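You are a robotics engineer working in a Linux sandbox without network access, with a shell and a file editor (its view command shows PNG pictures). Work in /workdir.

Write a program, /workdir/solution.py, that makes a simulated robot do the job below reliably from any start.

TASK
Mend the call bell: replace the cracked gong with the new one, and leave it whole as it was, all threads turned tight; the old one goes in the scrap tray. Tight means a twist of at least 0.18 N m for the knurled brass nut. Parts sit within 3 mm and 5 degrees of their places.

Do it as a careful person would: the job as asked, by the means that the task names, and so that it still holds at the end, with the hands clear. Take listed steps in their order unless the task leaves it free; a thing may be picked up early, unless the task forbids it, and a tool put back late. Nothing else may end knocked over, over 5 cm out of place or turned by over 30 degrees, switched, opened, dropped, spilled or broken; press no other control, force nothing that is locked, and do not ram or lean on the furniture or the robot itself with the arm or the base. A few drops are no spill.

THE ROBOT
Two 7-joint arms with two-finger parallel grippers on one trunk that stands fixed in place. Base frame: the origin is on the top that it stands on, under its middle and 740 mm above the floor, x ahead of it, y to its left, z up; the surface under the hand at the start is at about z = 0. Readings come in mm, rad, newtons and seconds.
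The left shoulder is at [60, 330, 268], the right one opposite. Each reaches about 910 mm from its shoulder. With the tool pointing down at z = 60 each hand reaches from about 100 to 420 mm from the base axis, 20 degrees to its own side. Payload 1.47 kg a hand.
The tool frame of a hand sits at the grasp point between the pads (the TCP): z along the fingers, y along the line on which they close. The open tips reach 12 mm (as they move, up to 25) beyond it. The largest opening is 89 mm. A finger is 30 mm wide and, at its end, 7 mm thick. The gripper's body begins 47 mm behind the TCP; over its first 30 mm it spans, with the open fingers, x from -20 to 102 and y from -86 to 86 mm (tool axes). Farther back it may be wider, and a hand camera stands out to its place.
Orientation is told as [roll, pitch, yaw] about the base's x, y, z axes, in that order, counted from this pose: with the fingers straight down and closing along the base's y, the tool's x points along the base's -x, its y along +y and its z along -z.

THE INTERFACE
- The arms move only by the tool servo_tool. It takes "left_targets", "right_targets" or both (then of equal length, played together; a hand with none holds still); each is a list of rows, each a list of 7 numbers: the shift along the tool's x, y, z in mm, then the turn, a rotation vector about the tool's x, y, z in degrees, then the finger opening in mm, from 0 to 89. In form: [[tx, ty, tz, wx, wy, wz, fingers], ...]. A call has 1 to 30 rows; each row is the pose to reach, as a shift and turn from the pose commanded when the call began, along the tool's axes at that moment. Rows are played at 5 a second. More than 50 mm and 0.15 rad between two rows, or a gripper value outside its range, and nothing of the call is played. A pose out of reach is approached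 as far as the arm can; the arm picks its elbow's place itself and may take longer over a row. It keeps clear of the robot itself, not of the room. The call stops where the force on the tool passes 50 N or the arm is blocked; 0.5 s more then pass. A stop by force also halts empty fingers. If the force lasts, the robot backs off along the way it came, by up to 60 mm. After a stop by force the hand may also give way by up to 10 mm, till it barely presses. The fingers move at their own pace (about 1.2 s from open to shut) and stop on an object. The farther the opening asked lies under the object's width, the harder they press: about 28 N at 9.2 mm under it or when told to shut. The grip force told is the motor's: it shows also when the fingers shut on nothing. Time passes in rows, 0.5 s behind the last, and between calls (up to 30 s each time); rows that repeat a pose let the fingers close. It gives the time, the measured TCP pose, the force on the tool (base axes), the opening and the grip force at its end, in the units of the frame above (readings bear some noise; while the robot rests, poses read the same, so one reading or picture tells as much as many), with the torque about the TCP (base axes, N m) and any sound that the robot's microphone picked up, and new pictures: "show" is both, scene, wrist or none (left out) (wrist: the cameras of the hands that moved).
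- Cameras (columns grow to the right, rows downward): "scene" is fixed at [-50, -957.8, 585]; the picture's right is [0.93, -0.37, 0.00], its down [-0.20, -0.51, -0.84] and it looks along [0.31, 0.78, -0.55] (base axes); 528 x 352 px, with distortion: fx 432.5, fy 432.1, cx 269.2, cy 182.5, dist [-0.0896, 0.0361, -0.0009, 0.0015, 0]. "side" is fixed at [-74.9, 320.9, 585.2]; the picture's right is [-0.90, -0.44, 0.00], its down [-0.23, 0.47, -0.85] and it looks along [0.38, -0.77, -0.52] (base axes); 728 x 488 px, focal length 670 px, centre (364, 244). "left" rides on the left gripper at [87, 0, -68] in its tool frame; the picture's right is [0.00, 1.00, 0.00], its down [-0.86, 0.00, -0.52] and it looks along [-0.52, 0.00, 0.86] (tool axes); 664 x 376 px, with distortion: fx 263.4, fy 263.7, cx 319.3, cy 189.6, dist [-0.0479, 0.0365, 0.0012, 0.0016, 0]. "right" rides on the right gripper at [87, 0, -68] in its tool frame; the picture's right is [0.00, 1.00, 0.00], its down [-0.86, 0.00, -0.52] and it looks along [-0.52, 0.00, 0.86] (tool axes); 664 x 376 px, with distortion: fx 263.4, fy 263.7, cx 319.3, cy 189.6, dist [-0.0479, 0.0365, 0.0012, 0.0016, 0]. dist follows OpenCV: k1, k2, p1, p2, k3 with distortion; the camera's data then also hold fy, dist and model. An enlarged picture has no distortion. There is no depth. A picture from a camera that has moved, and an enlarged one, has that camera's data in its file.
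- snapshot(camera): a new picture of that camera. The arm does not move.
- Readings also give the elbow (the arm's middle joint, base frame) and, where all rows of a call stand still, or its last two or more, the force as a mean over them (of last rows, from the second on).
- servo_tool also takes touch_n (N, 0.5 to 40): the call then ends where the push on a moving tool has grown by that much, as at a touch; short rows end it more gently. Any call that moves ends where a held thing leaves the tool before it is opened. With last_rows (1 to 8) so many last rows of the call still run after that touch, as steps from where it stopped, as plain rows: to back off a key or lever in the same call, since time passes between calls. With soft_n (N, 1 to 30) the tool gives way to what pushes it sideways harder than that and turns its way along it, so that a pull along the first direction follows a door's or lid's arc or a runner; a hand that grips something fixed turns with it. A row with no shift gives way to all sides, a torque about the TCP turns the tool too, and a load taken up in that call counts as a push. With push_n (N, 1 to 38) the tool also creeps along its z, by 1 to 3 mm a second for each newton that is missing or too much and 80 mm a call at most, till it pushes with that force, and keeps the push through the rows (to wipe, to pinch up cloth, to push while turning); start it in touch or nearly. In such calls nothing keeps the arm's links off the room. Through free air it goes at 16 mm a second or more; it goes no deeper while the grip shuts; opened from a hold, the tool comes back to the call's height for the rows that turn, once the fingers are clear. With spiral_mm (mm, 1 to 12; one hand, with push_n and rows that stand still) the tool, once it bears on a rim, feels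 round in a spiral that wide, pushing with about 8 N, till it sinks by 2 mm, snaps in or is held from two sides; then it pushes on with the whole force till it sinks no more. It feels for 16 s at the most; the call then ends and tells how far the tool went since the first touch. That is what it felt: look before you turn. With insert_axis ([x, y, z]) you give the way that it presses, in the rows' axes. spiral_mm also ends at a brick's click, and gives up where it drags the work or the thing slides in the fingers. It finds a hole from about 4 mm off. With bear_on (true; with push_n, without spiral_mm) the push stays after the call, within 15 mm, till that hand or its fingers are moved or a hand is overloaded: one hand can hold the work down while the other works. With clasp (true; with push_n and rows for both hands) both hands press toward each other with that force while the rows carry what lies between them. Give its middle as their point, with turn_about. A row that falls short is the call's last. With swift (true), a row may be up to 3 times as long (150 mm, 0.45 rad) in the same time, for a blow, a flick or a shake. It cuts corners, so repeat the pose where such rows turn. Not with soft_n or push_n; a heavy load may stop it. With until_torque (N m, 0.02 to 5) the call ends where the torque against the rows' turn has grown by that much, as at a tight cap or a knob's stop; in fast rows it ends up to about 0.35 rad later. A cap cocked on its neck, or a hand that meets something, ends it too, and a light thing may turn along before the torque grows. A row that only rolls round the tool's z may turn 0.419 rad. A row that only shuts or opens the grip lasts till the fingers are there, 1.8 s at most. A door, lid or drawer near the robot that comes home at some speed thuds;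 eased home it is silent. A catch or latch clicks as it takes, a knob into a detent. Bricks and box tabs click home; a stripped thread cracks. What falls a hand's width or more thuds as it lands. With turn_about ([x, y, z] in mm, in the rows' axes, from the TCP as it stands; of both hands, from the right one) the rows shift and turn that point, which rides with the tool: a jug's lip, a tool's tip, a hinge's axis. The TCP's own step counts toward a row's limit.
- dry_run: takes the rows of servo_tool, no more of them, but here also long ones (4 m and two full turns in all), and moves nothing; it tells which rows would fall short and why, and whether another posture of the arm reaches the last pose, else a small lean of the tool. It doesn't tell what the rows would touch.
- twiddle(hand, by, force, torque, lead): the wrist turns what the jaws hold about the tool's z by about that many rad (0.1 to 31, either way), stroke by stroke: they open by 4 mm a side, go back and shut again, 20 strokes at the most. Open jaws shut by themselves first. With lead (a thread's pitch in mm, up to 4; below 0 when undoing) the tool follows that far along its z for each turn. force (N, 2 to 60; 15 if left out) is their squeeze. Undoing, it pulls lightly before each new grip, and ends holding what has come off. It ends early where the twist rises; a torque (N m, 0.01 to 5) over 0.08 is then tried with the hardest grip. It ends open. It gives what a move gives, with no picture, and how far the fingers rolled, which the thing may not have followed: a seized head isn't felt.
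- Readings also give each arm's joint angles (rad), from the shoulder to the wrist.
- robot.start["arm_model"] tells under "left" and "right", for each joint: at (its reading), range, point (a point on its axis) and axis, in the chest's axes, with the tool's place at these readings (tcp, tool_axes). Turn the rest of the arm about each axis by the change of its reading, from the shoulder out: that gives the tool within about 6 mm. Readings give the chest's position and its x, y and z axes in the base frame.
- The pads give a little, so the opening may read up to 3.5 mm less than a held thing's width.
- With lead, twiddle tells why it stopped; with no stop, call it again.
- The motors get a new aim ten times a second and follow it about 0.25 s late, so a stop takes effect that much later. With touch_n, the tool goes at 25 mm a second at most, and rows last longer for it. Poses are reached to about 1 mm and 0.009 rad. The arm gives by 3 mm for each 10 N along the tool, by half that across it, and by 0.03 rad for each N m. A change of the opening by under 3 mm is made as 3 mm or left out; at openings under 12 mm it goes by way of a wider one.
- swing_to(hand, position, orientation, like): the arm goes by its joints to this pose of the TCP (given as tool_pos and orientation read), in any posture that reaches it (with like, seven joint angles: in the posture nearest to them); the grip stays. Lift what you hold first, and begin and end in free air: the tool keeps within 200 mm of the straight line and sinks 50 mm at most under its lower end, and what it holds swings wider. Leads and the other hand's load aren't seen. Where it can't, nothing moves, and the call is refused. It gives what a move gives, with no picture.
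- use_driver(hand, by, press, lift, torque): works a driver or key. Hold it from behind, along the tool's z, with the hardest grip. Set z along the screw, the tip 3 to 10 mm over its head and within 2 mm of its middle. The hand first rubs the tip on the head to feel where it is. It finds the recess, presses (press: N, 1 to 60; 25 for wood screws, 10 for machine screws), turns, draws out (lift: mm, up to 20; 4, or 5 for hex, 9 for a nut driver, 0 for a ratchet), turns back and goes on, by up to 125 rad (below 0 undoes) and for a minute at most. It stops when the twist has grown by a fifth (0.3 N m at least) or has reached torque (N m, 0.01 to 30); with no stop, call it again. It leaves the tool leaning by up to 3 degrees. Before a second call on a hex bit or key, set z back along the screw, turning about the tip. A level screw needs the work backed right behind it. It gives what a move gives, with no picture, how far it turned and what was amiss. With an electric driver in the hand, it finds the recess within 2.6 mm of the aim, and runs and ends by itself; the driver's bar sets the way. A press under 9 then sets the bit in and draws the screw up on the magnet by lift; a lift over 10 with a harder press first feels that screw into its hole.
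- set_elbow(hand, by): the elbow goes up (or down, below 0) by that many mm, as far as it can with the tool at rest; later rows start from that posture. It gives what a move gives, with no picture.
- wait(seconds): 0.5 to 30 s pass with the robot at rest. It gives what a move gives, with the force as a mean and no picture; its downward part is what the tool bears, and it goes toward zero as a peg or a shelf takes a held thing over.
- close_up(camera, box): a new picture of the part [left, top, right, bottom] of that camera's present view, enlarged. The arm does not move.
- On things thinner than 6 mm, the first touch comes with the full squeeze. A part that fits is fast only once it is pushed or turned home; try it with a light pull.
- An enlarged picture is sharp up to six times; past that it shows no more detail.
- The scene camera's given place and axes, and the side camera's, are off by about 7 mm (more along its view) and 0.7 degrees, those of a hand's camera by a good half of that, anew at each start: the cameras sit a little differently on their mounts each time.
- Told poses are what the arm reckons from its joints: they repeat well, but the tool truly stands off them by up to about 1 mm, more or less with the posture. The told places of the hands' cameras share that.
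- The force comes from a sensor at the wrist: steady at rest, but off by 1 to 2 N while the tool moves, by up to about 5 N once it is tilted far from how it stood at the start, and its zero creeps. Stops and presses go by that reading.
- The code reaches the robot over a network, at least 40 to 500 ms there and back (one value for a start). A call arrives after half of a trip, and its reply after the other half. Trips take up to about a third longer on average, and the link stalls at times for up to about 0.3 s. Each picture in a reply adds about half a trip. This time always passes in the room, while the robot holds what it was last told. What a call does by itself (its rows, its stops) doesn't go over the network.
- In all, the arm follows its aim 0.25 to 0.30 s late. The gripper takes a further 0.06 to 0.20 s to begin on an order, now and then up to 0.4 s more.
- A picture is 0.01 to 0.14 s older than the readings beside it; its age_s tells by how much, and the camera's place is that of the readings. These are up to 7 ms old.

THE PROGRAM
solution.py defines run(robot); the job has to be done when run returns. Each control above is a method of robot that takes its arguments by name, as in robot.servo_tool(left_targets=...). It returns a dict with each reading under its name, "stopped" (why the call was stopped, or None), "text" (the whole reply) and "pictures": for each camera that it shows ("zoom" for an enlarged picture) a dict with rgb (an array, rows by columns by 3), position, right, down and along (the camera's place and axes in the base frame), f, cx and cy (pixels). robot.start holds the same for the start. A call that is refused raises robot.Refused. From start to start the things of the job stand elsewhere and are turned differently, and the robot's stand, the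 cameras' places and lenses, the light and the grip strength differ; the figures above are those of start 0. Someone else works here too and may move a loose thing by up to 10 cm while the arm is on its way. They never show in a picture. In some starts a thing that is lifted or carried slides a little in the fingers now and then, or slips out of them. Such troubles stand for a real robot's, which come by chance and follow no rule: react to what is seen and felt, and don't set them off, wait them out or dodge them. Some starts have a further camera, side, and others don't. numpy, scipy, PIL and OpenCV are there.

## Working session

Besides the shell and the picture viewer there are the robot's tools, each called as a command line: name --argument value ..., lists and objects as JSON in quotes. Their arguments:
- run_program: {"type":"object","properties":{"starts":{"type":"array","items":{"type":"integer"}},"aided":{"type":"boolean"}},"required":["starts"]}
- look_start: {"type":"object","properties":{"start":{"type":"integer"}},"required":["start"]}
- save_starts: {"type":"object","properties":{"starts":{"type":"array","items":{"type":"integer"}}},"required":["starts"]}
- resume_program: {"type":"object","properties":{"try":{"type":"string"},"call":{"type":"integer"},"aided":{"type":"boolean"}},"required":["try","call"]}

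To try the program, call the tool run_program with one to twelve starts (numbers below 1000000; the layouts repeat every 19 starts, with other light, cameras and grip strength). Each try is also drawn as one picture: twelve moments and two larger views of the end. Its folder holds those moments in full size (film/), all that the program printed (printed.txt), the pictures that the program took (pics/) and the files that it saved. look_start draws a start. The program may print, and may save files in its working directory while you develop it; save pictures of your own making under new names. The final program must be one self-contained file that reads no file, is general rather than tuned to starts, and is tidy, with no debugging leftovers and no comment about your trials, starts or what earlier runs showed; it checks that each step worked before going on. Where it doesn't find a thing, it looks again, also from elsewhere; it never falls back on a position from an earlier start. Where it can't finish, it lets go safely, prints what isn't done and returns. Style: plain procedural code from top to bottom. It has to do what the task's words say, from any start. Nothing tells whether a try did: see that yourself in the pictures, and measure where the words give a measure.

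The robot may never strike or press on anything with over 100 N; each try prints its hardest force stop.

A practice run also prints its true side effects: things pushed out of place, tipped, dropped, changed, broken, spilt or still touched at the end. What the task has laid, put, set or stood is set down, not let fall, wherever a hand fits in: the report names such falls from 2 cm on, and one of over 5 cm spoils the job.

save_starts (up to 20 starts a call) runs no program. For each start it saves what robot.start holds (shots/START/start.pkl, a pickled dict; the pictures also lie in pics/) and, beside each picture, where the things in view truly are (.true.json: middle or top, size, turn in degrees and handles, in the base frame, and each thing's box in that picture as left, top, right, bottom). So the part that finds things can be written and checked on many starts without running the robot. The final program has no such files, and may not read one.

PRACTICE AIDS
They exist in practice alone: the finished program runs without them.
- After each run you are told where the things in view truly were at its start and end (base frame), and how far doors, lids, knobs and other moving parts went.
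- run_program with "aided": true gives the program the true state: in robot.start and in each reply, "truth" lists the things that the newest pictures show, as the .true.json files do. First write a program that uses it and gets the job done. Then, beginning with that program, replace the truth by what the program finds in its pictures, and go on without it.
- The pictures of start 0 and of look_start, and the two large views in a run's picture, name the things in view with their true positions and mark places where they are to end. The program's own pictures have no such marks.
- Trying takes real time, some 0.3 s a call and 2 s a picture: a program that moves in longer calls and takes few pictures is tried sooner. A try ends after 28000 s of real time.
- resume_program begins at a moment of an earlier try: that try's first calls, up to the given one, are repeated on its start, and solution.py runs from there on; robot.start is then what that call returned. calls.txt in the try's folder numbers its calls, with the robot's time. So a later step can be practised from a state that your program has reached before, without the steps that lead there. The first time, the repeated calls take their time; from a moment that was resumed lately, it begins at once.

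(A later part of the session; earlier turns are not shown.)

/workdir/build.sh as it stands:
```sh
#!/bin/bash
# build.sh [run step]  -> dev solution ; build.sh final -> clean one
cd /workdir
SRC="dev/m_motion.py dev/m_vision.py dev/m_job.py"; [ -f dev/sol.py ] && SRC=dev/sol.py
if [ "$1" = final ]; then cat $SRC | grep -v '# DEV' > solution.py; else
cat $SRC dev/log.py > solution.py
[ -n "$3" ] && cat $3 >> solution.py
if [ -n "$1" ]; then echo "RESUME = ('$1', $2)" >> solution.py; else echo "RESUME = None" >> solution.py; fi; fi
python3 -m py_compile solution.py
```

```bash
cd /workdir && sed -n 1,430p dev/m_job.py
```

```text
# ---------------------------------------------------------------- room for the hands

def hand_points(opening, spacing=13.0):
    """Points that fill the fingers, the gripper, its camera and the wrist (tool axes)."""
    half, tip = opening / 2, tip_length(opening)
    boxes = [(-15, 15, half, half + 7, tip - 16, tip), (-15, 15, half, half + 14, tip - 45, tip - 16),
             (-15, 15, half, half + 42, -70, tip - 48), (-22, 22, 0, 50, -85, -47),
             (-37, 37, 0, 50, -150, -88), (-58, -30, 0, 20, -130, -87), (40, 102, 0, 14, -92, -55),
             (-45, 45, 0, 45, -290, -160)]
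    points = np.vstack([
        np.stack(np.meshgrid(*[np.linspace(low, high, int((high - low) / spacing) + 2)
                               for low, high in np.reshape(box, (3, 2))]), axis=3).reshape(-1, 3)
        for box in boxes])
    return np.vstack([points, points * [1, -1, 1]])


def in_tray(job, places, margin):
    """Whether the places lie within the tray's rim, by that margin."""
    sides = np.diff(job["tray"][:3], axis=0)
    lengths = np.linalg.norm(sides, axis=1)
    offsets = np.abs((places[..., :2] - job["tray"].mean(axis=0)) @ sides.T) / lengths
    return np.all(offsets < lengths / 2 - margin, axis=-1)


def map_clutter(job, views):
    """Points for all that is neither bare table nor part of the job; the wider, the higher."""
    points = ground(job["bell"], 480, 5.0, 0.0)
    bare = np.any([sample(colours(view)["table"], project(view, points)) > 0.5 for view in views], axis=0)
    bare |= np.linalg.norm(points[..., :2] - job["bell"], axis=2) < 62
    bare |= np.linalg.norm(points - job["loose"]["new gong"][:3], axis=2) < 42
    bare |= in_tray(job, points, -15)
    height = 11.0 * ndimage.distance_transform_edt(~bare)
    return np.vstack([points[(height > z) & (height < z + 65)] + z * UP for z in range(2, 260, 10)])


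def obstacles(job, loose, extra=()):
    """A search tree of the clutter, the tray, the loose parts named and further points."""
    rim = np.linspace(job["tray"], np.roll(job["tray"], 1, axis=0), 30).reshape(-1, 2)
    points = [job["clutter"], *extra]
    points += [np.column_stack([rim, np.full(len(rim), z)]) for z in np.linspace(2, TRAY_RIM, 5)]
    points += [solid(PARTS[name]["shape"], job["loose"][name]) for name in loose]
    return cKDTree(np.vstack(points))


def bell_points(job):
    shapes = [("base", 0), ("post", 0)] + [(PARTS[name]["shape"], z) for name, z in job["post"].items()]
    return np.vstack([solid(shape, upright(job["bell"], z)) for shape, z in shapes])


def clearance(tree, points, pose):
    """The room round points that ride with the hand; the more of them touch, the less."""
    gaps, _ = tree.query(pose[:3] + points @ attitude(*pose[3:]).T, distance_upper_bound=30)
    return min(gaps.min(), 30) - 0.05 * np.sum(gaps < 4)


def setback(job, pose):
    """A cost for each earlier try near this pose that did not work."""
    return 25 * sum(np.all(np.abs(pose - tried) < [12, 12, 12, 14, 6]) for tried in job["tried"])


def best_pose(job, options, tree, points, wish, least):
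    """The reachable one of (cost, pose) with the lowest cost; too little room adds to that."""
    hand = job["worker"]
    queue = [(cost + setback(job, pose), index, False) for index, (cost, pose) in enumerate(options)]
    heapq.heapify(queue)
    asked = 0
    while queue and asked < 60:
        cost, index, roomy = heapq.heappop(queue)
        pose = options[index][1]
        if roomy:
            make_room(job, pose)
            if in_reach(job, hand, high_way(job, pose)):
                print("CHOSE", round(cost, 1), pose.round(1), round(clearance(tree, points, pose), 1))  # DEV
                return pose
            asked += 1
            continue
        angle, fingers = arm_bearing(job, hand, pose), attitude(*pose[3:])[:2, 2]
        cramped = apart(pose[:2] - 250 * fingers, shoulder(job, hand)) < 212
        wrist_straight = fingers @ heading(angle) > 0.43
        if not cramped and not wrist_straight and abs(pose[3] - angle) < ROLL_LIMIT + 10:
            room = clearance(tree, points, pose)
            if room > least:
                heapq.heappush(queue, (cost + max(wish - room, 0) + 12 / room, index, True))
    need(False, "the hand finds no room within reach")


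def azimuths_at(job, place, spacing=15):
    """The azimuths that the worker's wrist allows over a place."""
    return arm_bearing(job, job["worker"], place) + np.arange(-ROLL_LIMIT, ROLL_LIMIT + 1, spacing)


# ---------------------------------------------------------------- looking for things

def wide_view(job):
    hand = job["worker"]
    return view_of(job["robot"].snapshot(camera=hand)["pictures"][hand], job["mount"])


def close_view(job, point, radius):
    """An enlarged view from the worker's camera of all within that radius of a point."""
    hand, start = job["worker"], {"now": job["robot"].start}
    view = view_of(start["now"]["pictures"][hand], job["mount"])
    in_tool = (point - reading(job, hand, "tool_pos")) @ tool_axes(job, hand)
    as_at_start = reading(start, hand, "tool_pos") + tool_axes(start, hand) @ in_tool
    size = np.array(view["tone"].shape[1::-1])
    half = np.clip(radius * scale_at(view, as_at_start), 32, size[1] / 2)
    middle = np.clip(project(view, as_at_start), half, size - half)
    box = [int(v) for v in (*(middle - half), *(middle + half))]
    return view_of(job["robot"].close_up(camera=hand, box=box)["pictures"]["zoom"], job["mount"])


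def lookouts(job, place, height=280):
    """Take the worker's camera to high places on several sides of a place, one after another."""
    hand = job["worker"]
    centre = shoulder(job, hand)
    angle = np.clip(arm_bearing(job, hand, place) * outward(hand), -55, 100) * outward(hand)
    over = centre + np.clip(apart(place, centre), 215, 330) * heading(angle)
    side = 1 if pose_of(job, hand)[3] > angle else -1
    for rise, roll, tilt in ((0, 110 * side, 0), (40, 0, 25), (0, -110 * side, 0)):
        travel(job, [*over, height + rise, angle + roll, tilt], 89)
        yield


def find_bell(job):
    """Find the bell with all cameras, draw the arms in and give each its role."""
    robot = job["robot"]
    views = [view_of(picture, job["mount"]) for picture in robot.start["pictures"].values()]
    for angle in (None, 10, 60):
        for hand in ("left", "right"):
            pose = pose_of(job, hand)
            rest = rest_pose(job, hand, angle * outward(hand) if angle else arm_bearing(job, hand, pose))
            go(job, hand, [raised(pose, rest[2]), rest + [0, 0, 0, 0, 20]], 89, pause=1)
            views.append(view_of(robot.snapshot(camera=hand)["pictures"][hand], job["mount"]))
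            go(job, hand, [rest], HOLD_OPENING)
        job["bell"] = spot_bell(views, [300, 0], 750)
        if job["bell"] is not None:
            job["worker"], job["holder"] = ("right", "left") if job["bell"][1] < 0 else ("left", "right")
            return
    need(False, "the bell is not in sight")


def respot_bell(job, view):
    """Find the bell anew in a wide view, or else from the lookouts."""
    place = spot_bell([view], job["bell"], 170)
    if place is None:
        place = spot_bell([wide_view(job) for _ in lookouts(job, job["bell"])], job["bell"], 300)
    need(place is not None, "the bell is not in sight")
    job["bell"] = place


def check_bell(job, share):
    """Measure the bell's place from where the worker is; return whether it was seen there."""
    view = close_view(job, np.append(job["bell"], 30.0), 68)
    seen = trace(view, "base", upright(job["bell"], 0), 9)
    print("BELL", seen["pose"][:2].round(2), round(seen["share"], 2), round(seen["swell"], 2))  # DEV
    if seen["share"] < share or abs(seen["swell"]) > 1:
        return False
    job["bell"] = seen["pose"][:2]
    return True


def hover_over_bell(job, azimuth, opening=None):
    for _ in range(3):
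        travel(job, [*job["bell"], TRAVEL_Z, azimuth, 0], opening)
        if check_bell(job, 0.5):
            return
        respot_bell(job, wide_view(job))
    need(False, "the bell's outline is unclear")


def find_tray(job):
    for place in (job["tray"].mean(axis=0), job["bell"]):
        for _ in lookouts(job, place):
            corners = spot_tray(wide_view(job), place, 400)
            if corners is not None:
                job["tray"] = corners
                return
    need(False, "the scrap tray is not in sight")


def search_places(job, first):
    """A place, and then places all round the worker's shoulder."""
    hand = job["worker"]
    return [first] + [shoulder(job, hand) + 330 * heading(angle * outward(hand)) for angle in (0, -55, 70)]


def locate(job, name):
    """Search for a part, on the table and on the bell, and note how it lies."""
    part = PARTS[name]
    refuted = [pose for pose in job["loose"].values()]
    for place in search_places(job, job["last seen"].get(name, job["bell"])):
        views = [wide_view(job) for _ in lookouts(job, place)]
        patches = (spot(views, part["shape"], part["colour"], place, 480, crowded=0.4)
                   + spot(views, part["shape"], part["colour"], job["bell"], 45 + part["width"],
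                          np.arange(17.0, 90, 10), crowded=0.9))
        print("PATCHES", [(round(s, 2), p.round().tolist()) for s, p in sorted(patches, key=lambda p: -p[0])[:5]])  # DEV
        for _, point in sorted(patches, key=lambda patch: -patch[0])[:4]:
            if any(np.linalg.norm(point - other[:3]) < 14 for other in refuted):
                continue
            close = [close_view(job, point, part["width"] / 2 + 26) for _ in lookouts(job, point, 190)]
            pose = fit_lie(close, name, point)
            if pose is None:
                refuted.append(point)
                continue
            floor = TRAY_FLOOR if in_tray(job, pose, 10) else 0.0
            gap = solid(part["shape"], pose)[:, 2].min() - floor
            if gap < 5 or (pose[4] % 90 == 0 and apart(pose, job["bell"]) > 50 and gap < 10):
                pose[2] -= gap
            if apart(pose, job["bell"]) < 4 and pose[4] < 15:
                job["post"][name] = pose[2]
            else:
                job["loose"][name] = pose
            return
    need(False, f"the {name} is not in sight")


def see_loose(job, name, reach):
    """Measure a loose part's place anew; forget it, and return False, if it is not there."""
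    part, pose = PARTS[name], job["loose"].pop(name)
    view = close_view(job, on_axis(pose, part["height"] / 2), part["width"] / 2 + reach + 10)
    seen = trace(view, part["shape"], pose, reach)
    print("SEEN", name, seen["pose"].round(2), round(seen["share"], 2), round(seen["swell"], 2))  # DEV
    job["last seen"][name] = pose
    if seen["share"] > 0.55 and abs(seen["swell"]) < 0.9:
        job["loose"][name] = seen["pose"]
    return name in job["loose"]


def see_on_post(job, name):
    """Measure the top part's height on the post; forget it, and return False, if it is not there."""
    part, pose = PARTS[name], upright(job["bell"], job["post"].pop(name))
    view = close_view(job, on_axis(pose, part["height"] / 2), part["width"] / 2 + 16)
    facing = np.append(heading(pose_of(job, job["worker"])[3]), 0)
    seen = trace(view, part["shape"], pose, 6, normal=facing)
    print("POST", name, (seen["pose"] - upright(job["bell"], part["seat"]))[:3].round(2), round(seen["share"], 2), round(seen["swell"], 2))  # DEV
    job["last seen"][name] = pose
    if seen["share"] > 0.4 and abs(seen["swell"]) < 0.9 and apart(seen["pose"], pose) < 3:
        job["post"][name] = seen["pose"][2]
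    return name in job["post"]


def survey(job):
    """Calibrate the worker's camera on the bell, and map what stands round it."""
    wide, close = [], []
    job["mount"] = np.zeros(6)
    for _ in lookouts(job, job["bell"]):
        wide.append(wide_view(job))
        place = spot_bell(wide[-1:], job["bell"], 170)
        job["bell"] = job["bell"] if place is None else place
        close.append(close_view(job, np.append(job["bell"], 25.0), 68))
    angle = arm_bearing(job, job["worker"], job["bell"])
    side = 1 if pose_of(job, job["worker"])[3] > angle else -1
    for roll in (120, 0, -120):
        travel(job, [*job["bell"], 140, angle + roll * side, 0])
        respot_bell(job, wide_view(job))
        close.append(close_view(job, np.append(job["bell"], 25.0), 68))
    job["mount"], job["bell"] = calibrate(close, job["bell"])
    wide = [remounted(view, job["mount"]) for view in wide]
    for place in search_places(job, job["bell"])[1:] + [None]:
        trays = [spot_tray(view, job["bell"], 480) for view in wide]
        trays = [corners for corners in trays if corners is not None]
        if trays:
            break
        need(place is not None, "the scrap tray is not in sight")
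        wide += [wide_view(job) for _ in lookouts(job, place)]
    job["tray"] = max(trays, key=lambda corners: cv2.contourArea(corners.astype(np.float32)))
    gongs = spot(wide, "gong", "brass", job["bell"], 450, heights=(10.0,))
    if gongs and gongs[0][0] > 1.2:
        job["loose"]["new gong"] = upright(gongs[0][1], 0)
    else:
        locate(job, "new gong")
    job["clutter"] = map_clutter(job, wide)
    print("SURVEY", job["mount"].round(2), job["bell"].round(2), job["loose"], [round(g[0], 2) for g in gongs[:3]], job["tray"].mean(axis=0))  # DEV


# ---------------------------------------------------------------- holding the base down

def holding_pose(job, lane, back, height):
    """The holder lying toward the bell, its lower finger corners that far before the post."""
    corner = np.append(job["bell"] - back * heading(lane), height)
    tcp = corner + attitude(lane, HOLD_TILT) @ [15, 0, -tip_length(HOLD_OPENING)]
    return np.array([*tcp, lane, HOLD_TILT])


def lane_room(job, lane, loose):
    tree, points = obstacles(job, loose), hand_points(HOLD_OPENING, 9.0)
    return [min(clearance(tree, points, holding_pose(job, azimuth, back, height))
                for back, height in ((10, 11), (20, 11), (45, 35))) for azimuth in lane]


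def choose_lane(job, loose):
    """Choose the way along which the holder comes to the bell; return the room that it has."""
    holder, skews = job["holder"], np.arange(18, 55, 3)
    lanes = arm_bearing(job, holder, job["bell"]) - skews * outward(holder)
    rooms = lane_room(job, lanes, loose)
    costs = [setback(job, holding_pose(job, lane, 0, 0)) / 5 for lane in lanes]
    best = np.argmax(np.minimum(rooms, 14) - 0.05 * np.abs(skews - 27) - costs)
    angle = arm_bearing(job, job["worker"], job["bell"])
    job["lane"] = lanes[best]
    job["azimuth"] = angle + np.clip(wrap(lanes[best] - angle), -ROLL_LIMIT, ROLL_LIMIT)
    print("LANE", np.round(rooms, 1).tolist(), skews[best], round(job["lane"]), round(job["azimuth"]))  # DEV
    return rooms[best]


def step_aside(job):
    travel(job, [*(job["bell"] + 60 * heading(job["lane"])), 200, job["azimuth"], 0])


def press_base(job, back, force):
    """Bear on the base by degrees; lift off, and return False, if the fingers lose their width."""
    hand = job["holder"]
    idle = reading(job, hand, "force")
    target = holding_pose(job, job["lane"], back, 4)
    touched = move(job, hand, [target], step=1.0, touch_n=3)
    need(touched and pose_of(job, hand)[2] - target[2] < 13, "the holding hand missed the base")
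    for count in range(14):
        push, width = reading(job, hand, "force") - idle, float(reading(job, hand, "gripper_width"))
        if abs(width - HOLD_OPENING - 1) > 5:
            break
        if push[2] > force - 1.5 and np.linalg.norm(push[:2]) < max(3, 0.5 * count):
            return True
        job["opening"][hand] = width + 0.3
        nudge(job, hand, [*(0.15 * push[:2]), np.clip(0.6 * (push[2] - force), -2.5, 2.5)], rows=4, pause=0)
    nudge(job, hand, 20 * UP, rows=3, pause=0)
    move(job, hand, [holding_pose(job, job["lane"], back, 22)], HOLD_OPENING + 8, pause=2)
    set_fingers(job, hand, HOLD_OPENING)
    return False


def hold_base(job, back, force):
    """Press the base on the table with the holder's fingers, one on each side of the gong."""
    hand = job["holder"]
    if job["way back"]:
        return
    choose_lane(job, job["loose"])
    hover_over_bell(job, job["azimuth"], 80)
    step_aside(job)
    lane = job["lane"]
    job["tried"].append(holding_pose(job, lane, 0, 0))
    pan = -outward(hand) * np.radians(arm_bearing(job, hand, job["bell"]))
    low = posture_for(job, hand, holding_pose(job, lane, 60, 100),
                      np.array([pan, 0.3, 0, 2.2, 2.4, 0.7, -2.6]))
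    # The wrist is turned over by its joints, high up: a straight move would swing the elbow out.
    for joints in ([low[0], -0.6, 0, 2.8, 0, 0.3, 0], [low[0], -0.6, 0, 2.8, low[4], 0.3, low[6]], low):
        job["way back"].append(reading(job, hand, "joint angles"))
        swing(job, hand, joints)
    need(check_bell(job, 0.35), "the bell has moved")
    go(job, hand, [holding_pose(job, lane, 50, 55)], HOLD_OPENING, step=15)
    go(job, hand, [holding_pose(job, lane, 45, 35), holding_pose(job, lane, back, 22)],
       step=5, pause=2, touch_n=6)
    need(any(press_base(job, back, force) for _ in range(4)), "the base is not held down")
    job["tried"].pop()


def release_base(job):
    hand = job["holder"]
    if not job["way back"]:
        return
    step_aside(job)
    pose = pose_of(job, hand)
    if pose[2] < 110:
        back = np.array([*-heading(pose[3]), 0, 0, 0])
        move(job, hand, [raised(pose, pose[2] + 25)], HOLD_OPENING + 6, step=5)
        move(job, hand, [raised(pose + 35 * back, 70), raised(pose + 45 * back, 122)], step=15)
    while job["way back"]:
        swing(job, hand, job["way back"][-1])
        job["way back"].pop()


# ---------------------------------------------------------------- taking and setting down

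def grasp_pose(name, lie, azimuth, tilt=0.0, aside=0.0):
    """The hand with its pads on a part's straight wall and its tips just clear of what is below."""
    part = PARTS[name]
    point = on_axis(lie, 5.0)
    point[2] = max(solid(part["shape"], lie, 30.0)[:, 2].min(), point[2] - 9)
    along = np.clip(aside - 0.75 * tilt, -11, 11)
    point[2] += 2.2 + 0.8 * (15 + along * np.sign(tilt)) * abs(heading(tilt)[1])
    return np.array([*(point - attitude(azimuth, tilt) @ [along, 0, tip_length(part["width"])]), azimuth, tilt])


def tilt_to_right(name, lie, azimuth, tilt):
    """The tilt of the hand that sets a part upright when it was taken at this azimuth and tilt."""
    righting = tilt - lie[4] * np.sign(heading(azimuth - lie[3])[0])
    return wrap(2 * righting) / 2 if name in (*REVERSIBLE, "cracked gong") else wrap(righting)


def close_on(job, name):
    width = set_fingers(job, job["worker"], 0)
    need(abs(width - PARTS[name]["width"]) < 2.5, f"the fingers did not close on the {name}")


def note_held(job, name, lie):
    """Remember where the part is in the hand."""
    hand = job["worker"]
    pose = pose_of(job, hand)
    middle = (on_axis(lie, PARTS[name]["height"] / 2) - pose[:3]) @ tool_axes(job, hand) * [1, 0, 1]
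    square = lie[4] == 0 and abs(pose[4]) < 3
    job["held"] = dict(name=name, middle=middle, square=square and abs(middle[0]) < 1.5,
                       tilt=0.0 if square else tilt_to_right(name, lie, *pose[3:]))
    job["loose"].pop(name, None)
    job["post"].pop(name, None)
    print("HELD", job["held"])  # DEV


def held_pose(job):
    hand, held = job["worker"], job["held"]
    pose = pose_of(job, hand) - [0, 0, 0, 0, held["tilt"]]
    pose[:3] += tool_axes(job, hand) @ held["middle"]
    return np.array([*on_axis(pose, -PARTS[held["name"]]["height"] / 2), *pose[3:]])


def lift(job):
    """Lift the held part straight up, near the post till it is over the plunger."""
    hand, name = job["worker"], job["held"]["name"]
    pose = pose_of(job, hand)
    near_post = apart(pose, job["bell"]) < PARTS[name]["width"] / 2 + 20
    height = max(PLUNGER_TOP + 33, pose[2]) if near_post else pose[2] + 8
    need(not feel_to(job, hand, height, 5, 6), f"the {name} does not lift off")


def pick_up(job, name):
    """Take a loose part; return False, with the hand clear, if it is not where it was."""
    hand, part, lie = job["worker"], PARTS[name], job["loose"][name]
    opening = part["width"] + FINGER_PLAY
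    azimuths = lie[3] + np.arange(-360, 361, 180) if lie[4] % 180 else azimuths_at(job, lie)
    options = []
    for azimuth in azimuths:
```

```bash
cd /workdir && sed -n 431,840p dev/m_job.py; cat dev/log.py; cat summ.py lg.sh lt.sh
```

```text
        for tilt in (0, -8, 8, -16, 16, -24, 24, -36, 36, 54):
            righting = tilt_to_right(name, lie, azimuth, tilt)
            cost = 0.02 * abs(azimuth - pose_of(job, hand)[3]) + 0.4 * abs(tilt)
            cost += 2 * max(righting - 54, -36 - righting, 0)
            options += [(cost + abs(aside), grasp_pose(name, lie, azimuth, tilt, aside))
                        for aside in ((0,) if tilt else (0, -8, 8))]
    tree = obstacles(job, set(job["loose"]) - {name}, [bell_points(job)])
    grasp = best_pose(job, options, tree, hand_points(opening), 12, 0.8) - lie
    job["tried"].append(lie + grasp)
    travel(job, raised(lie + grasp, max(TRAVEL_Z, (lie + grasp)[2] + 45)), opening)
    if not see_loose(job, name, 9):
        return False
    go(job, hand, [raised(job["loose"][name] + grasp, pose_of(job, hand)[2])])
    for over in (35, 0):
        pose = job["loose"][name] + grasp
        touched = move(job, hand, [raised(pose, pose[2] + over)], step=5, pause=2, touch_n=4)
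        if touched or not see_loose(job, name, 4):
            feel_to(job, hand, pose_of(job, hand)[2] + 35, 5, 10)
            return False
    settle(job, hand, job["loose"][name] + grasp)
    close_on(job, name)
    note_held(job, name, job["loose"][name])
    lift(job)
    job["tried"].pop()
    return True


def placing_pose(job, place, floor, azimuth):
    """The hand that stands the held part on a level, upright or else on its side."""
    held, part = job["held"], PARTS[job["held"]["name"]]
    tilt = min((held["tilt"] + turn for turn in range(-180, 181, 90)),
               key=lambda tilt: abs(tilt - 9) + 0.4 * abs(tilt - held["tilt"]))
    tilt = np.clip(tilt, -36, 54)
    lie = np.array([0, 0, 0, azimuth, tilt - held["tilt"]])
    height = on_axis(lie, part["height"] / 2)[2] - solid(part["shape"], lie, 180.0)[:, 2].min()
    tcp = np.array([place[0], place[1], floor + height]) - attitude(azimuth, tilt) @ held["middle"]
    on_finger_tips = floor + np.abs(heading(tilt)) @ [tip_length(part["width"]), 15]
    return raised([*tcp, azimuth, tilt], on_finger_tips)


def let_go(job):
    """Open the fingers and draw the hand straight up."""
    hand = job["worker"]
    job["held"] = None
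    width = reading(job, hand, "gripper_width")
    if width > job["opening"][hand] + 3:
        set_fingers(job, hand, width + 13)
    pose = pose_of(job, hand)
    go(job, hand, [raised(pose, TRAVEL_Z)], step=20, pause=2)


def set_down(job, pose, floor):
    """Lower the held part till it stands; return whether it is then seen standing upright."""
    hand, name = job["worker"], job["held"]["name"]
    job["tried"].append(pose)
    travel(job, raised(pose, pose[2] + 38))
    touched = feel_to(job, hand, pose[2] + 10, 5, 3) or feel_to(job, hand, pose[2] - 8, 1.5, 2)
    need(touched and pose_of(job, hand)[2] - pose[2] < 12, f"the {name} came down on something else")
    job["loose"][name] = upright(held_pose(job), floor)
    let_go(job)
    job["tried"].pop()
    return see_loose(job, name, 7)


def park(job):
    """Set the held part on a free spot of the table near the bell."""
    hand, held = job["worker"], job["held"]
    part, here = PARTS[held["name"]], pose_of(job, hand)
    taken = [bell_points(job)]
    if held["name"] not in ("nut", "collar"):  # These are back on the post before the holder returns.
        lane = holding_pose(job, job["lane"], 15, 12)
        taken.append(lane[:3] + hand_points(HOLD_OPENING) @ attitude(*lane[3:]).T)
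    tree = obstacles(job, job["loose"], taken)
    tall = cKDTree(job["clutter"][job["clutter"][:, 2] > 40, :2])
    in_hand = (solid(part["shape"], held_pose(job)) - here[:3]) @ tool_axes(job, hand)
    points = np.vstack([hand_points(part["width"] + FINGER_PLAY), in_hand])
    stance = placing_pose(job, [0, 0], 0, 0)
    topples = abs(stance[4] - held["tilt"]) > 30
    options = []
    for distance in range(85, 240, 15):
        for angle in range(-100, 101, 10) if job["way back"] else range(0, 360, 10):
            place = job["bell"] + distance * heading(job["lane"] + angle)
            if apart(place, shoulder(job, hand)) < 222 or in_tray(job, place, 0):
                continue
            detour = 0.05 * (distance + apart(place, here)) + 0.3 * max(95 - tall.query(place)[0], 0)
            for azimuth in azimuths_at(job, place, 30):
                across = abs(abs(azimuth - arm_bearing(job, hand, place)) - 90)
                if (topples and across > 1) or (job["way back"] and abs(wrap(azimuth - job["lane"])) > 45):
                    continue
                pose = np.array([*(place + stance[0] * heading(azimuth)), stance[2], azimuth, stance[4]])
                options.append((detour + 0.06 * abs(azimuth - here[3]), pose))
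    return set_down(job, best_pose(job, options, tree, points, 26, 6), 0.0)


# ---------------------------------------------------------------- taking the bell apart

def reach_on_post(job, name, azimuth):
    """Bring the open fingers round a part on the post."""
    hand = job["worker"]
    pose = grasp_pose(name, upright(job["bell"], job["post"][name]), azimuth)
    go(job, hand, [raised(pose, pose_of(job, hand)[2])], PARTS[name]["width"] + FINGER_PLAY, pause=2)
    go(job, hand, [pose], step=5, pause=2, touch_n=5)
    need(check_bell(job, 0.3) and apart(job["bell"], pose) < FINGER_PLAY / 2, "the bell has moved")
    settle(job, hand, np.array([*job["bell"], *pose[2:]]))


def grip_on_post(job, name, azimuth):
    """Close the fingers on a part on the post; return the wrist's force and twist before that."""
    hand = job["worker"]
    reach_on_post(job, name, azimuth)
    idle = reading(job, hand, "force"), reading(job, hand, "ft_torque")[2]
    close_on(job, name)
    return idle


def pull_cap(job):
    hand = job["worker"]
    hold_base(job, 10, 18)
    hover_over_bell(job, job["azimuth"], PARTS["cap"]["width"] + FINGER_PLAY)
    idle, _ = grip_on_post(job, "cap", job["azimuth"])
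    start, height = pose_of(job, hand)[2], job["post"]["cap"]
    for _ in range(12):
        nudge(job, hand, 2 * UP, rows=2)
        if pose_of(job, hand)[2] > start + 7:
            break
    need(reading(job, hand, "gripper_width") > 15, "the fingers slid off the cap")
    need(idle[2] - reading(job, hand, "force")[2] < 6, "the cap does not come off")
    note_held(job, "cap", upright(job["bell"], height + pose_of(job, hand)[2] - start))


def turn_nut(job, step, limit):
    """Turn the nut by one stroke or up to a twist; return the greatest twist on the way."""
    hand, greatest = job["worker"], 0.0
    _, idle = grip_on_post(job, "nut", job["azimuth"] + 18 * np.sign(step))
    for _ in range(36 // abs(step)):
        nudge(job, hand, roll=step, rows=2)
        greatest = max(greatest, np.sign(step) * (reading(job, hand, "ft_torque")[2] - idle))
        if greatest > limit:
            break
    set_fingers(job, hand, PARTS["nut"]["width"] + FINGER_PLAY)
    print("TWIST", round(greatest, 3))  # DEV
    return greatest


def unscrew_nut(job):
    hand, opening = job["worker"], PARTS["nut"]["width"] + FINGER_PLAY
    if job["post"]["nut"] < THREAD_START - 2:
        hold_base(job, 20, 14)
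        hover_over_bell(job, job["azimuth"], opening)
        need(any(turn_nut(job, -4, 0.6) < 0.1 for _ in range(6)), "the nut does not come loose")
        release_base(job)
        hover_over_bell(job, job["azimuth"], opening)
    reach_on_post(job, "nut", job["azimuth"])
    under_tcp = pose_of(job, hand)[2] - job["post"]["nut"]
    stopped = None
    while not stopped and pose_of(job, hand)[2] - under_tcp < THREAD_START + 5:
        stopped = call(job, "twiddle", hand=hand, by=-31, force=25, lead=-THREAD_PITCH)["stopped"]
    need("come off" in (stopped or ""), "the nut does not come off")
    note_held(job, "nut", upright(pose_of(job, hand), pose_of(job, hand)[2] - under_tcp))


def fetch(job, name):
    """Get a part into the hand, wherever it is."""
    for _ in range(4):
        if name in job["post"]:
            hover_over_bell(job, job["azimuth"], PARTS[name]["width"] + FINGER_PLAY)
            if not see_on_post(job, name):
                continue
            if job["post"][name] < PARTS[name]["seat"] + (3.5 if "gong" in name or name == "collar" else 1):
                job["post"][name] = PARTS[name]["seat"]
            if name == "cap":
                pull_cap(job)
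            elif name == "nut":
                unscrew_nut(job)
            else:
                grip_on_post(job, name, job["azimuth"])
                note_held(job, name, upright(job["bell"], job["post"][name]))
            job["held"]["square"] = False
            lift(job)
            return
        release_base(job)
        if name not in job["loose"]:
            locate(job, name)
        if name in job["loose"] and pick_up(job, name):
            return
    need(False, f"the {name} is not where it was seen")


def put_aside(job, name):
    """Stand a part upright on a free spot; one that lies wrongly takes several turns of the hand."""
    for _ in range(5):
        fetch(job, name)
        if park(job):
            return
    need(False, f"the {name} does not stand upright")


def clear_lane(job):
    """Move loose parts away if they leave the holder no way to the bell."""
    if choose_lane(job, job["loose"]) > 7:
        return
    room = choose_lane(job, [])
    for name in list(job["loose"]):
        if name != "cracked gong" and lane_room(job, [job["lane"]], [name])[0] < min(room, 7):
            put_aside(job, name)


def scrap_gong(job):
    hand, name = job["worker"], "cracked gong"
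    find_tray(job)
    fetch(job, name)
    middle = job["tray"].mean(axis=0)
    options = [(0.03 * abs(azimuth - pose_of(job, hand)[3]), placing_pose(job, middle, TRAY_FLOOR, azimuth))
               for azimuth in azimuths_at(job, middle)]
    tree = obstacles(job, job["loose"], [bell_points(job)])
    pose = best_pose(job, options, tree, hand_points(PARTS[name]["width"] + FINGER_PLAY), 10, 0.5)
    if not set_down(job, pose, TRAY_FLOOR):
        locate(job, name)
    find_tray(job)
    need(name in job["loose"] and in_tray(job, job["loose"][name], 26), "the cracked gong is not in the tray")


# ---------------------------------------------------------------- putting the bell together

def azimuth_over_bell(job):
    """The azimuth nearest to the worker's present one that its wrist allows over the bell."""
    allowed = azimuths_at(job, job["bell"])
    return np.clip(pose_of(job, job["worker"])[3], allowed[0], allowed[-1])


def held_square(job):
    """Whether the picture shows the held part where the fingers took it."""
    hand, held = job["worker"], job["held"]
    part, pose = PARTS[held["name"]], held_pose(job)
    view = close_view(job, on_axis(pose, part["height"] / 2), part["width"] / 2 + 14)
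    seen = trace(view, part["shape"], pose, 3)
    slide = (seen["pose"] - pose)[:3] @ tool_axes(job, hand)
    print("INHAND", held["name"], slide.round(2), round(seen["share"], 2), round(seen["swell"], 2))  # DEV
    if seen["share"] < 0.62 or np.linalg.norm(slide) > 1.8:
        return False
    held["middle"] = held["middle"] + slide * [0.5, 1, 0]
    return True


def thread_on(job, name, height):
    """Take a part squarely and lower it over the post till its foot is at that height."""
    hand = job["worker"]
    for _ in range(6):
        fetch(job, name)
        if job["held"]["square"]:
            break
        park(job)
    need(job["held"], f"the {name} cannot be taken squarely")
    azimuth = azimuth_over_bell(job)
    travel(job, placing_pose(job, job["bell"], PLUNGER_TOP + 12, azimuth))
    if not check_bell(job, 0.35):
        respot_bell(job, wide_view(job))
        need(False, "the bell has moved")
    need(held_square(job), f"the {name} has slid in the fingers")
    settle(job, hand, placing_pose(job, job["bell"], PLUNGER_TOP + 4, azimuth))
    target = placing_pose(job, job["bell"], height, azimuth)
    for hop in range(12):
        feel_to(job, hand, target[2] - 4, 2, 3)
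        print("LANDED", name, (pose_of(job, hand) - target)[:3].round(2))  # DEV
        if pose_of(job, hand)[2] < target[2] + 1.3:
            break
        aim = target[:2] + 0.45 * np.sqrt(hop) * heading(137.5 * hop)
        nudge(job, hand, 2.5 * UP, pause=0)
        nudge(job, hand, [*(aim - pose_of(job, hand)[:2]), 0.5])
    else:
        nudge(job, hand, push_n=8, spiral_mm=3)
    need(pose_of(job, hand)[2] < target[2] + 2, f"the {name} does not go down the post")
    job["post"][name] = height
    job["held"] = None


def seated(job, name, tolerance):
    """Let go of a part on the post; return whether it is then seen on its seat."""
    let_go(job)
    hover_over_bell(job, azimuth_over_bell(job), PARTS[name]["width"] + FINGER_PLAY)
    need(see_on_post(job, name), f"the {name} is not on the post")
    if abs(job["post"][name] - PARTS[name]["seat"]) > tolerance:
        return False
    job["post"][name] = PARTS[name]["seat"]
    return True


def fit_loose(job, name):
    thread_on(job, name, PARTS[name]["seat"])
    need(seated(job, name, 3.5), f"the {name} is not on its seat")


def screw_nut(job):
    hand = job["worker"]
    thread_on(job, "nut", THREAD_START)
    set_fingers(job, hand, PARTS["nut"]["width"] + FINGER_PLAY)
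    for _ in range(2):
        reach_on_post(job, "nut", azimuth_over_bell(job))
        left = (job["post"]["nut"] - PARTS["nut"]["seat"] + 1) / THREAD_PITCH * 2 * np.pi
        while left > 0.5:
            reply = call(job, "twiddle", hand=hand, by=min(left, 31), force=25, lead=THREAD_PITCH, torque=0.08)
            left = 0 if reply["stopped"] else left - max(float(reply["fingers rolled"]), 1)
        if seated(job, "nut", 1.5):
            return
    need(False, "the nut does not run down the thread")


def tighten_nut(job):
    clear_lane(job)
    hold_base(job, 20, 13)
    hover_over_bell(job, job["azimuth"], PARTS["nut"]["width"] + FINGER_PLAY)
    twists = []
    while len(twists) < 7 and sum(twist > TWIST_FIRM for twist in twists) < 2:
        twists.append(turn_nut(job, 3, TWIST_AIM))
    release_base(job)
    need(sorted(twists)[-2] > TWIST_LEAST, "the nut is not tight")


def fit_cap(job):
    """Set the cap on the plunger and press it home with the shut finger tips."""
    hand = job["worker"]
    job["snapped"] = False
    thread_on(job, "cap", PARTS["cap"]["seat"] + 1)
    need(seated(job, "cap", 3), "the cap is not on the plunger")
    top = PARTS["cap"]["seat"] + PARTS["cap"]["height"] + tip_length(0)
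    set_fingers(job, hand, 0)
    settle(job, hand, np.array([*job["bell"], top + 7, pose_of(job, hand)[3], 0]))
    idle = reading(job, hand, "force")
    feel_to(job, hand, top - 2, 1, 4)
    for _ in range(15):
        push = reading(job, hand, "force") - idle
        if job["snapped"] or push[2] > 38 or pose_of(job, hand)[2] < top - 6:
            break
        nudge(job, hand, [*(0.12 * push[:2]), -1.5], rows=2)
    nudge(job, hand, 20 * UP, rows=3)
    need(seated(job, "cap", 1.5) and job["snapped"], "the cap does not snap home")


# ---------------------------------------------------------------- the job

def free_hands(job):
    """Put down what the worker holds and get both hands clear of the bell."""
    hand = job["worker"]
    if not hand:
        return
    try:
        if job["held"]:
            lift(job)
            park(job)
    except (RuntimeError, job["robot"].Refused):
        if job["held"]:
            job["last seen"][job["held"]["name"]] = pose_of(job, hand)
            job["held"] = None
            feel_to(job, hand, 20, 4, 3)
    let_go(job)
    release_base(job)


def attempt(job, step, *arguments):
    """Do a step; return whether it worked."""
    try:
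        step(job, *arguments)
        return True
    except (RuntimeError, job["robot"].Refused) as trouble:
        print(f"Trouble: {trouble}.")
        dev_trouble(job)  # DEV
        return False


def withdraw(job):
    hand = job["worker"]
    if hand:
        travel(job, rest_pose(job, hand, arm_bearing(job, hand, job["bell"])))


def run(robot):
    job = {
        "robot": robot, "now": dict(robot.start), "arms": robot.start["arm_model"],
        "worker": None, "holder": None, "opening": {"left": 89, "right": 89}, "mount": np.zeros(6),
        "post": {name: part["seat"] for name, part in PARTS.items() if name != "new gong"},
        "loose": {}, "held": None, "last seen": {}, "tried": [], "way back": [], "snapped": False,
    }
    steps = [
        ("find the bell", find_bell),
        ("survey the table", survey),
        ("clear the way to the bell", clear_lane),
        ("take off the cap", put_aside, "cap"),
        ("take off the nut", put_aside, "nut"),
        ("take off the collar", put_aside, "collar"),
        ("put the cracked gong in the scrap tray", scrap_gong),
        ("fit the new gong", fit_loose, "new gong"),
        ("fit the collar", fit_loose, "collar"),
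        ("screw on the nut", screw_nut),
        ("tighten the nut", tighten_nut),
        ("press on the cap", fit_cap),
    ]
    for index, (_, *step) in enumerate(steps):
        if dev_step(job, index, step[0], step[1:]): continue  # DEV
        for _ in range(6):
            if attempt(job, *step):
                break
            attempt(job, free_hands)
        else:
            attempt(job, withdraw)
            print("Not done: " + "; ".join(left[0] for left in steps[index:]) + ".")
            return
    attempt(job, withdraw)
    print("The bell is mended and the cracked gong is in the scrap tray.")


import builtins, pickle, os
_LOG = open('log.txt', 'w')
def print(*a, **k):
    builtins.print(*a, **k, file=_LOG, flush=True)
    if a and str(a[0]).startswith(('Trouble', 'Not', 'The bell')): builtins.print(*[str(x)[:150] for x in a])

class Logged:
    def __init__(self, robot):
        self.r = robot; self.start = robot.start; self.Refused = robot.Refused; self.n = 0; self.truth = {}
        self.note(robot.start)
    def note(self, r):
        T = r.get('truth')
        if T:
            T = T['things'] if isinstance(T, dict) else T
            new = {t['name']: (t['centre'], t['yaw'], t['tilt']) for t in T if t['name'] in ('gong','cracked gong','red collar','knurled brass nut','cream plunger cap','black bell base','scrap tray')}
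            ch = {k: v for k, v in new.items() if self.truth.get(k) != v}
            if ch: print('      TRUE', '; '.join(f"{k.replace('knurled brass ','').replace('cream plunger ','').replace('black bell ','')} {[int(x) for x in v[0]]} y{v[1]:.0f} t{v[2]}" for k, v in ch.items()))
            self.truth.update(new)
    def __getattr__(self, name):
        def f(**kw):
            self.n += 1
            r = getattr(self.r, name)(**kw)
            if name in ('snapshot', 'close_up'):
                print(f'   #{self.n} {name} {kw}')
                self.note(r)
                return r
            if name == 'dry_run':
                print(f'   #{self.n} dry_run', r['text'][:160].replace('\n', ' / '))
                return r
            ex = ' / '.join(l for l in r['text'].split('\n') if not l.startswith(('left_', 'right_', 'chest', 'clock', 'truth', 'right joints', 'left joints')))
            ex = ex.replace("the force on the tool changed by as much as was asked; the commanded pose now lies on the row's line, as far along as the tool got", 'touch')
            hs = [kw['hand']] if 'hand' in kw else [h for h in ('left', 'right') if h + '_targets' in kw] or ['left', 'right']
            for h in hs:
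                p = ' '.join('%.1f' % x for x in pose_of({'now': r, 'arms': self.start['arm_model']}, h))
                print(f'   #{self.n} {name[:2]} {h[0]} t{r["clock"]:.0f}', p, 'F', *r[h + '_force'], 'Tz', r[h + '_ft_torque'][2], 'w', r[h + '_gripper_width'], 'g', round(r[h + '_grip_force']), '|', ex.replace('; the commanded pose is now the measured one', '')[:330])
            self.note(r)
            return r
        return f

def dev_step(job, index, step, arguments):
    if RESUME and index < RESUME[1]: return True
    if RESUME and index == RESUME[1]:
        d = pickle.load(open(f'/workdir/{RESUME[0]}/job{index}.pkl', 'rb'))
        job['robot'].n = d.pop('n'); job['robot'].start = pickle.load(open(f'/workdir/{RESUME[0]}/start.pkl', 'rb'))
        job.update(d)
        call(job, 'wait', seconds=0.5)
    if not os.path.exists('start.pkl'): pickle.dump(job['robot'].start, open('start.pkl', 'wb'))
    pickle.dump({**{k: (v.astype(np.float32) if k == 'clutter' else v) for k, v in job.items() if k not in ('robot', 'now')}, 'n': job['robot'].n}, open(f'job{index}.pkl', 'wb'))
    print('STEP', index, step.__name__, *arguments, 'after call', job['robot'].n)
    if 'experiment' in globals(): return experiment(job, index)
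    return False

def dev_trouble(job):
    for c in ('scene', job.get('worker') or 'right'): job['robot'].snapshot(camera=c)
    job['troubles'] = job.get('troubles', 0) + 1
    if job['troubles'] > 7: raise SystemExit

_run = run
def run(robot):
    try: _run(Logged(robot))
    except SystemExit: pass
import sys,re,glob
for d in sorted(sum([glob.glob('runs/'+a+'*') for a in sys.argv[1:]],[])):
    print('==',d); base=None; last=''; step=''; out=[]; nut=None; by=None; snug=None
    for l in open(d+'/log.txt'):
        if l.startswith('STEP'):
            step=l.split()[1]
            if 'tighten' in l and nut is not None: snug=nut-by
            if 'fit_cap' in l and snug is not None: out.append('past-snug %d'%((snug-(nut-by)+180)%360-180))
        if l.startswith('   #'): last=' '.join(l.split()[:3])+(' spiral' if 'first touch' in l else '')
        m=re.search(r'nut \[[^]]*\] y(-?\d+)',l)
        if m and 'TRUE' in l: nut=int(m[1])
        m=re.search(r'base \[(-?\d+), (-?\d+), (\d+)\] y(-?\d+) t(\d+)',l)
        if m:
            b=list(map(int,m.groups())); by=b[3]
            if base and (abs(b[0]-base[0])+abs(b[1]-base[1])>=3 or abs(b[3]-base[3])>=4 or b[4]>1 or b[2]>41):
                out.append(f's{step} {last} base{[x-y for x,y in zip(b,base)]}'); base=b
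            base=base or b
        if l.startswith('TWIST'): out.append('T'+l.split()[1])
        if l.startswith('Trouble'): out.append(f's{step} {last} '+l.strip())
        if l.startswith('INHAND'): out.append(re.sub(r'\s+',' ',l[7:].strip()))
        if l.startswith('LIE'): out.append(re.sub(r'\s+',' ',l.strip()) if float(re.search(r'\d\.\d+',l)[0])>0.9 else 'x')
        if 'heard' in l and not re.search(r'heard: (pop|snap)\s*$',l): out.append(last+' '+l[l.index('heard'):].strip()[:30])
    print(' | '.join(out)[:1500])
#!/bin/bash
# lg.sh run from to
grep -v "close_up\|snapshot\|  skew" runs/$1/log.txt | awk -v a=$2 -v b=${3:-9999} '/^   #/{n=substr($1,2)+0} n>=a&&n<=b' | cut -c1-${4:-260}
#!/bin/bash
./lg.sh $1 $2 $3 | grep -v "dry_run\|LANE" | awk '{ if ($1 ~ /^#/) {s=""; for(i=21;i<=NF;i++) s=s" "$i; print $1,$3,$5,$6,$7,$8,"F",$11,$12,$13,"T",$15,"w",$17,$19,substr(s,1,110)} else print}' | sed 's/      TRUE/ TRUE/; s/red collar/collar/' | cut -c1-${4:-190}
```

```bash
cd /workdir && ./build.sh && cp dev/m_*.py bak/ && df -h /workdir | tail -1 && du -sh runs
```

```text
/dev/vda        252G  3.0G   79G   4% /
1.6G	runs
```

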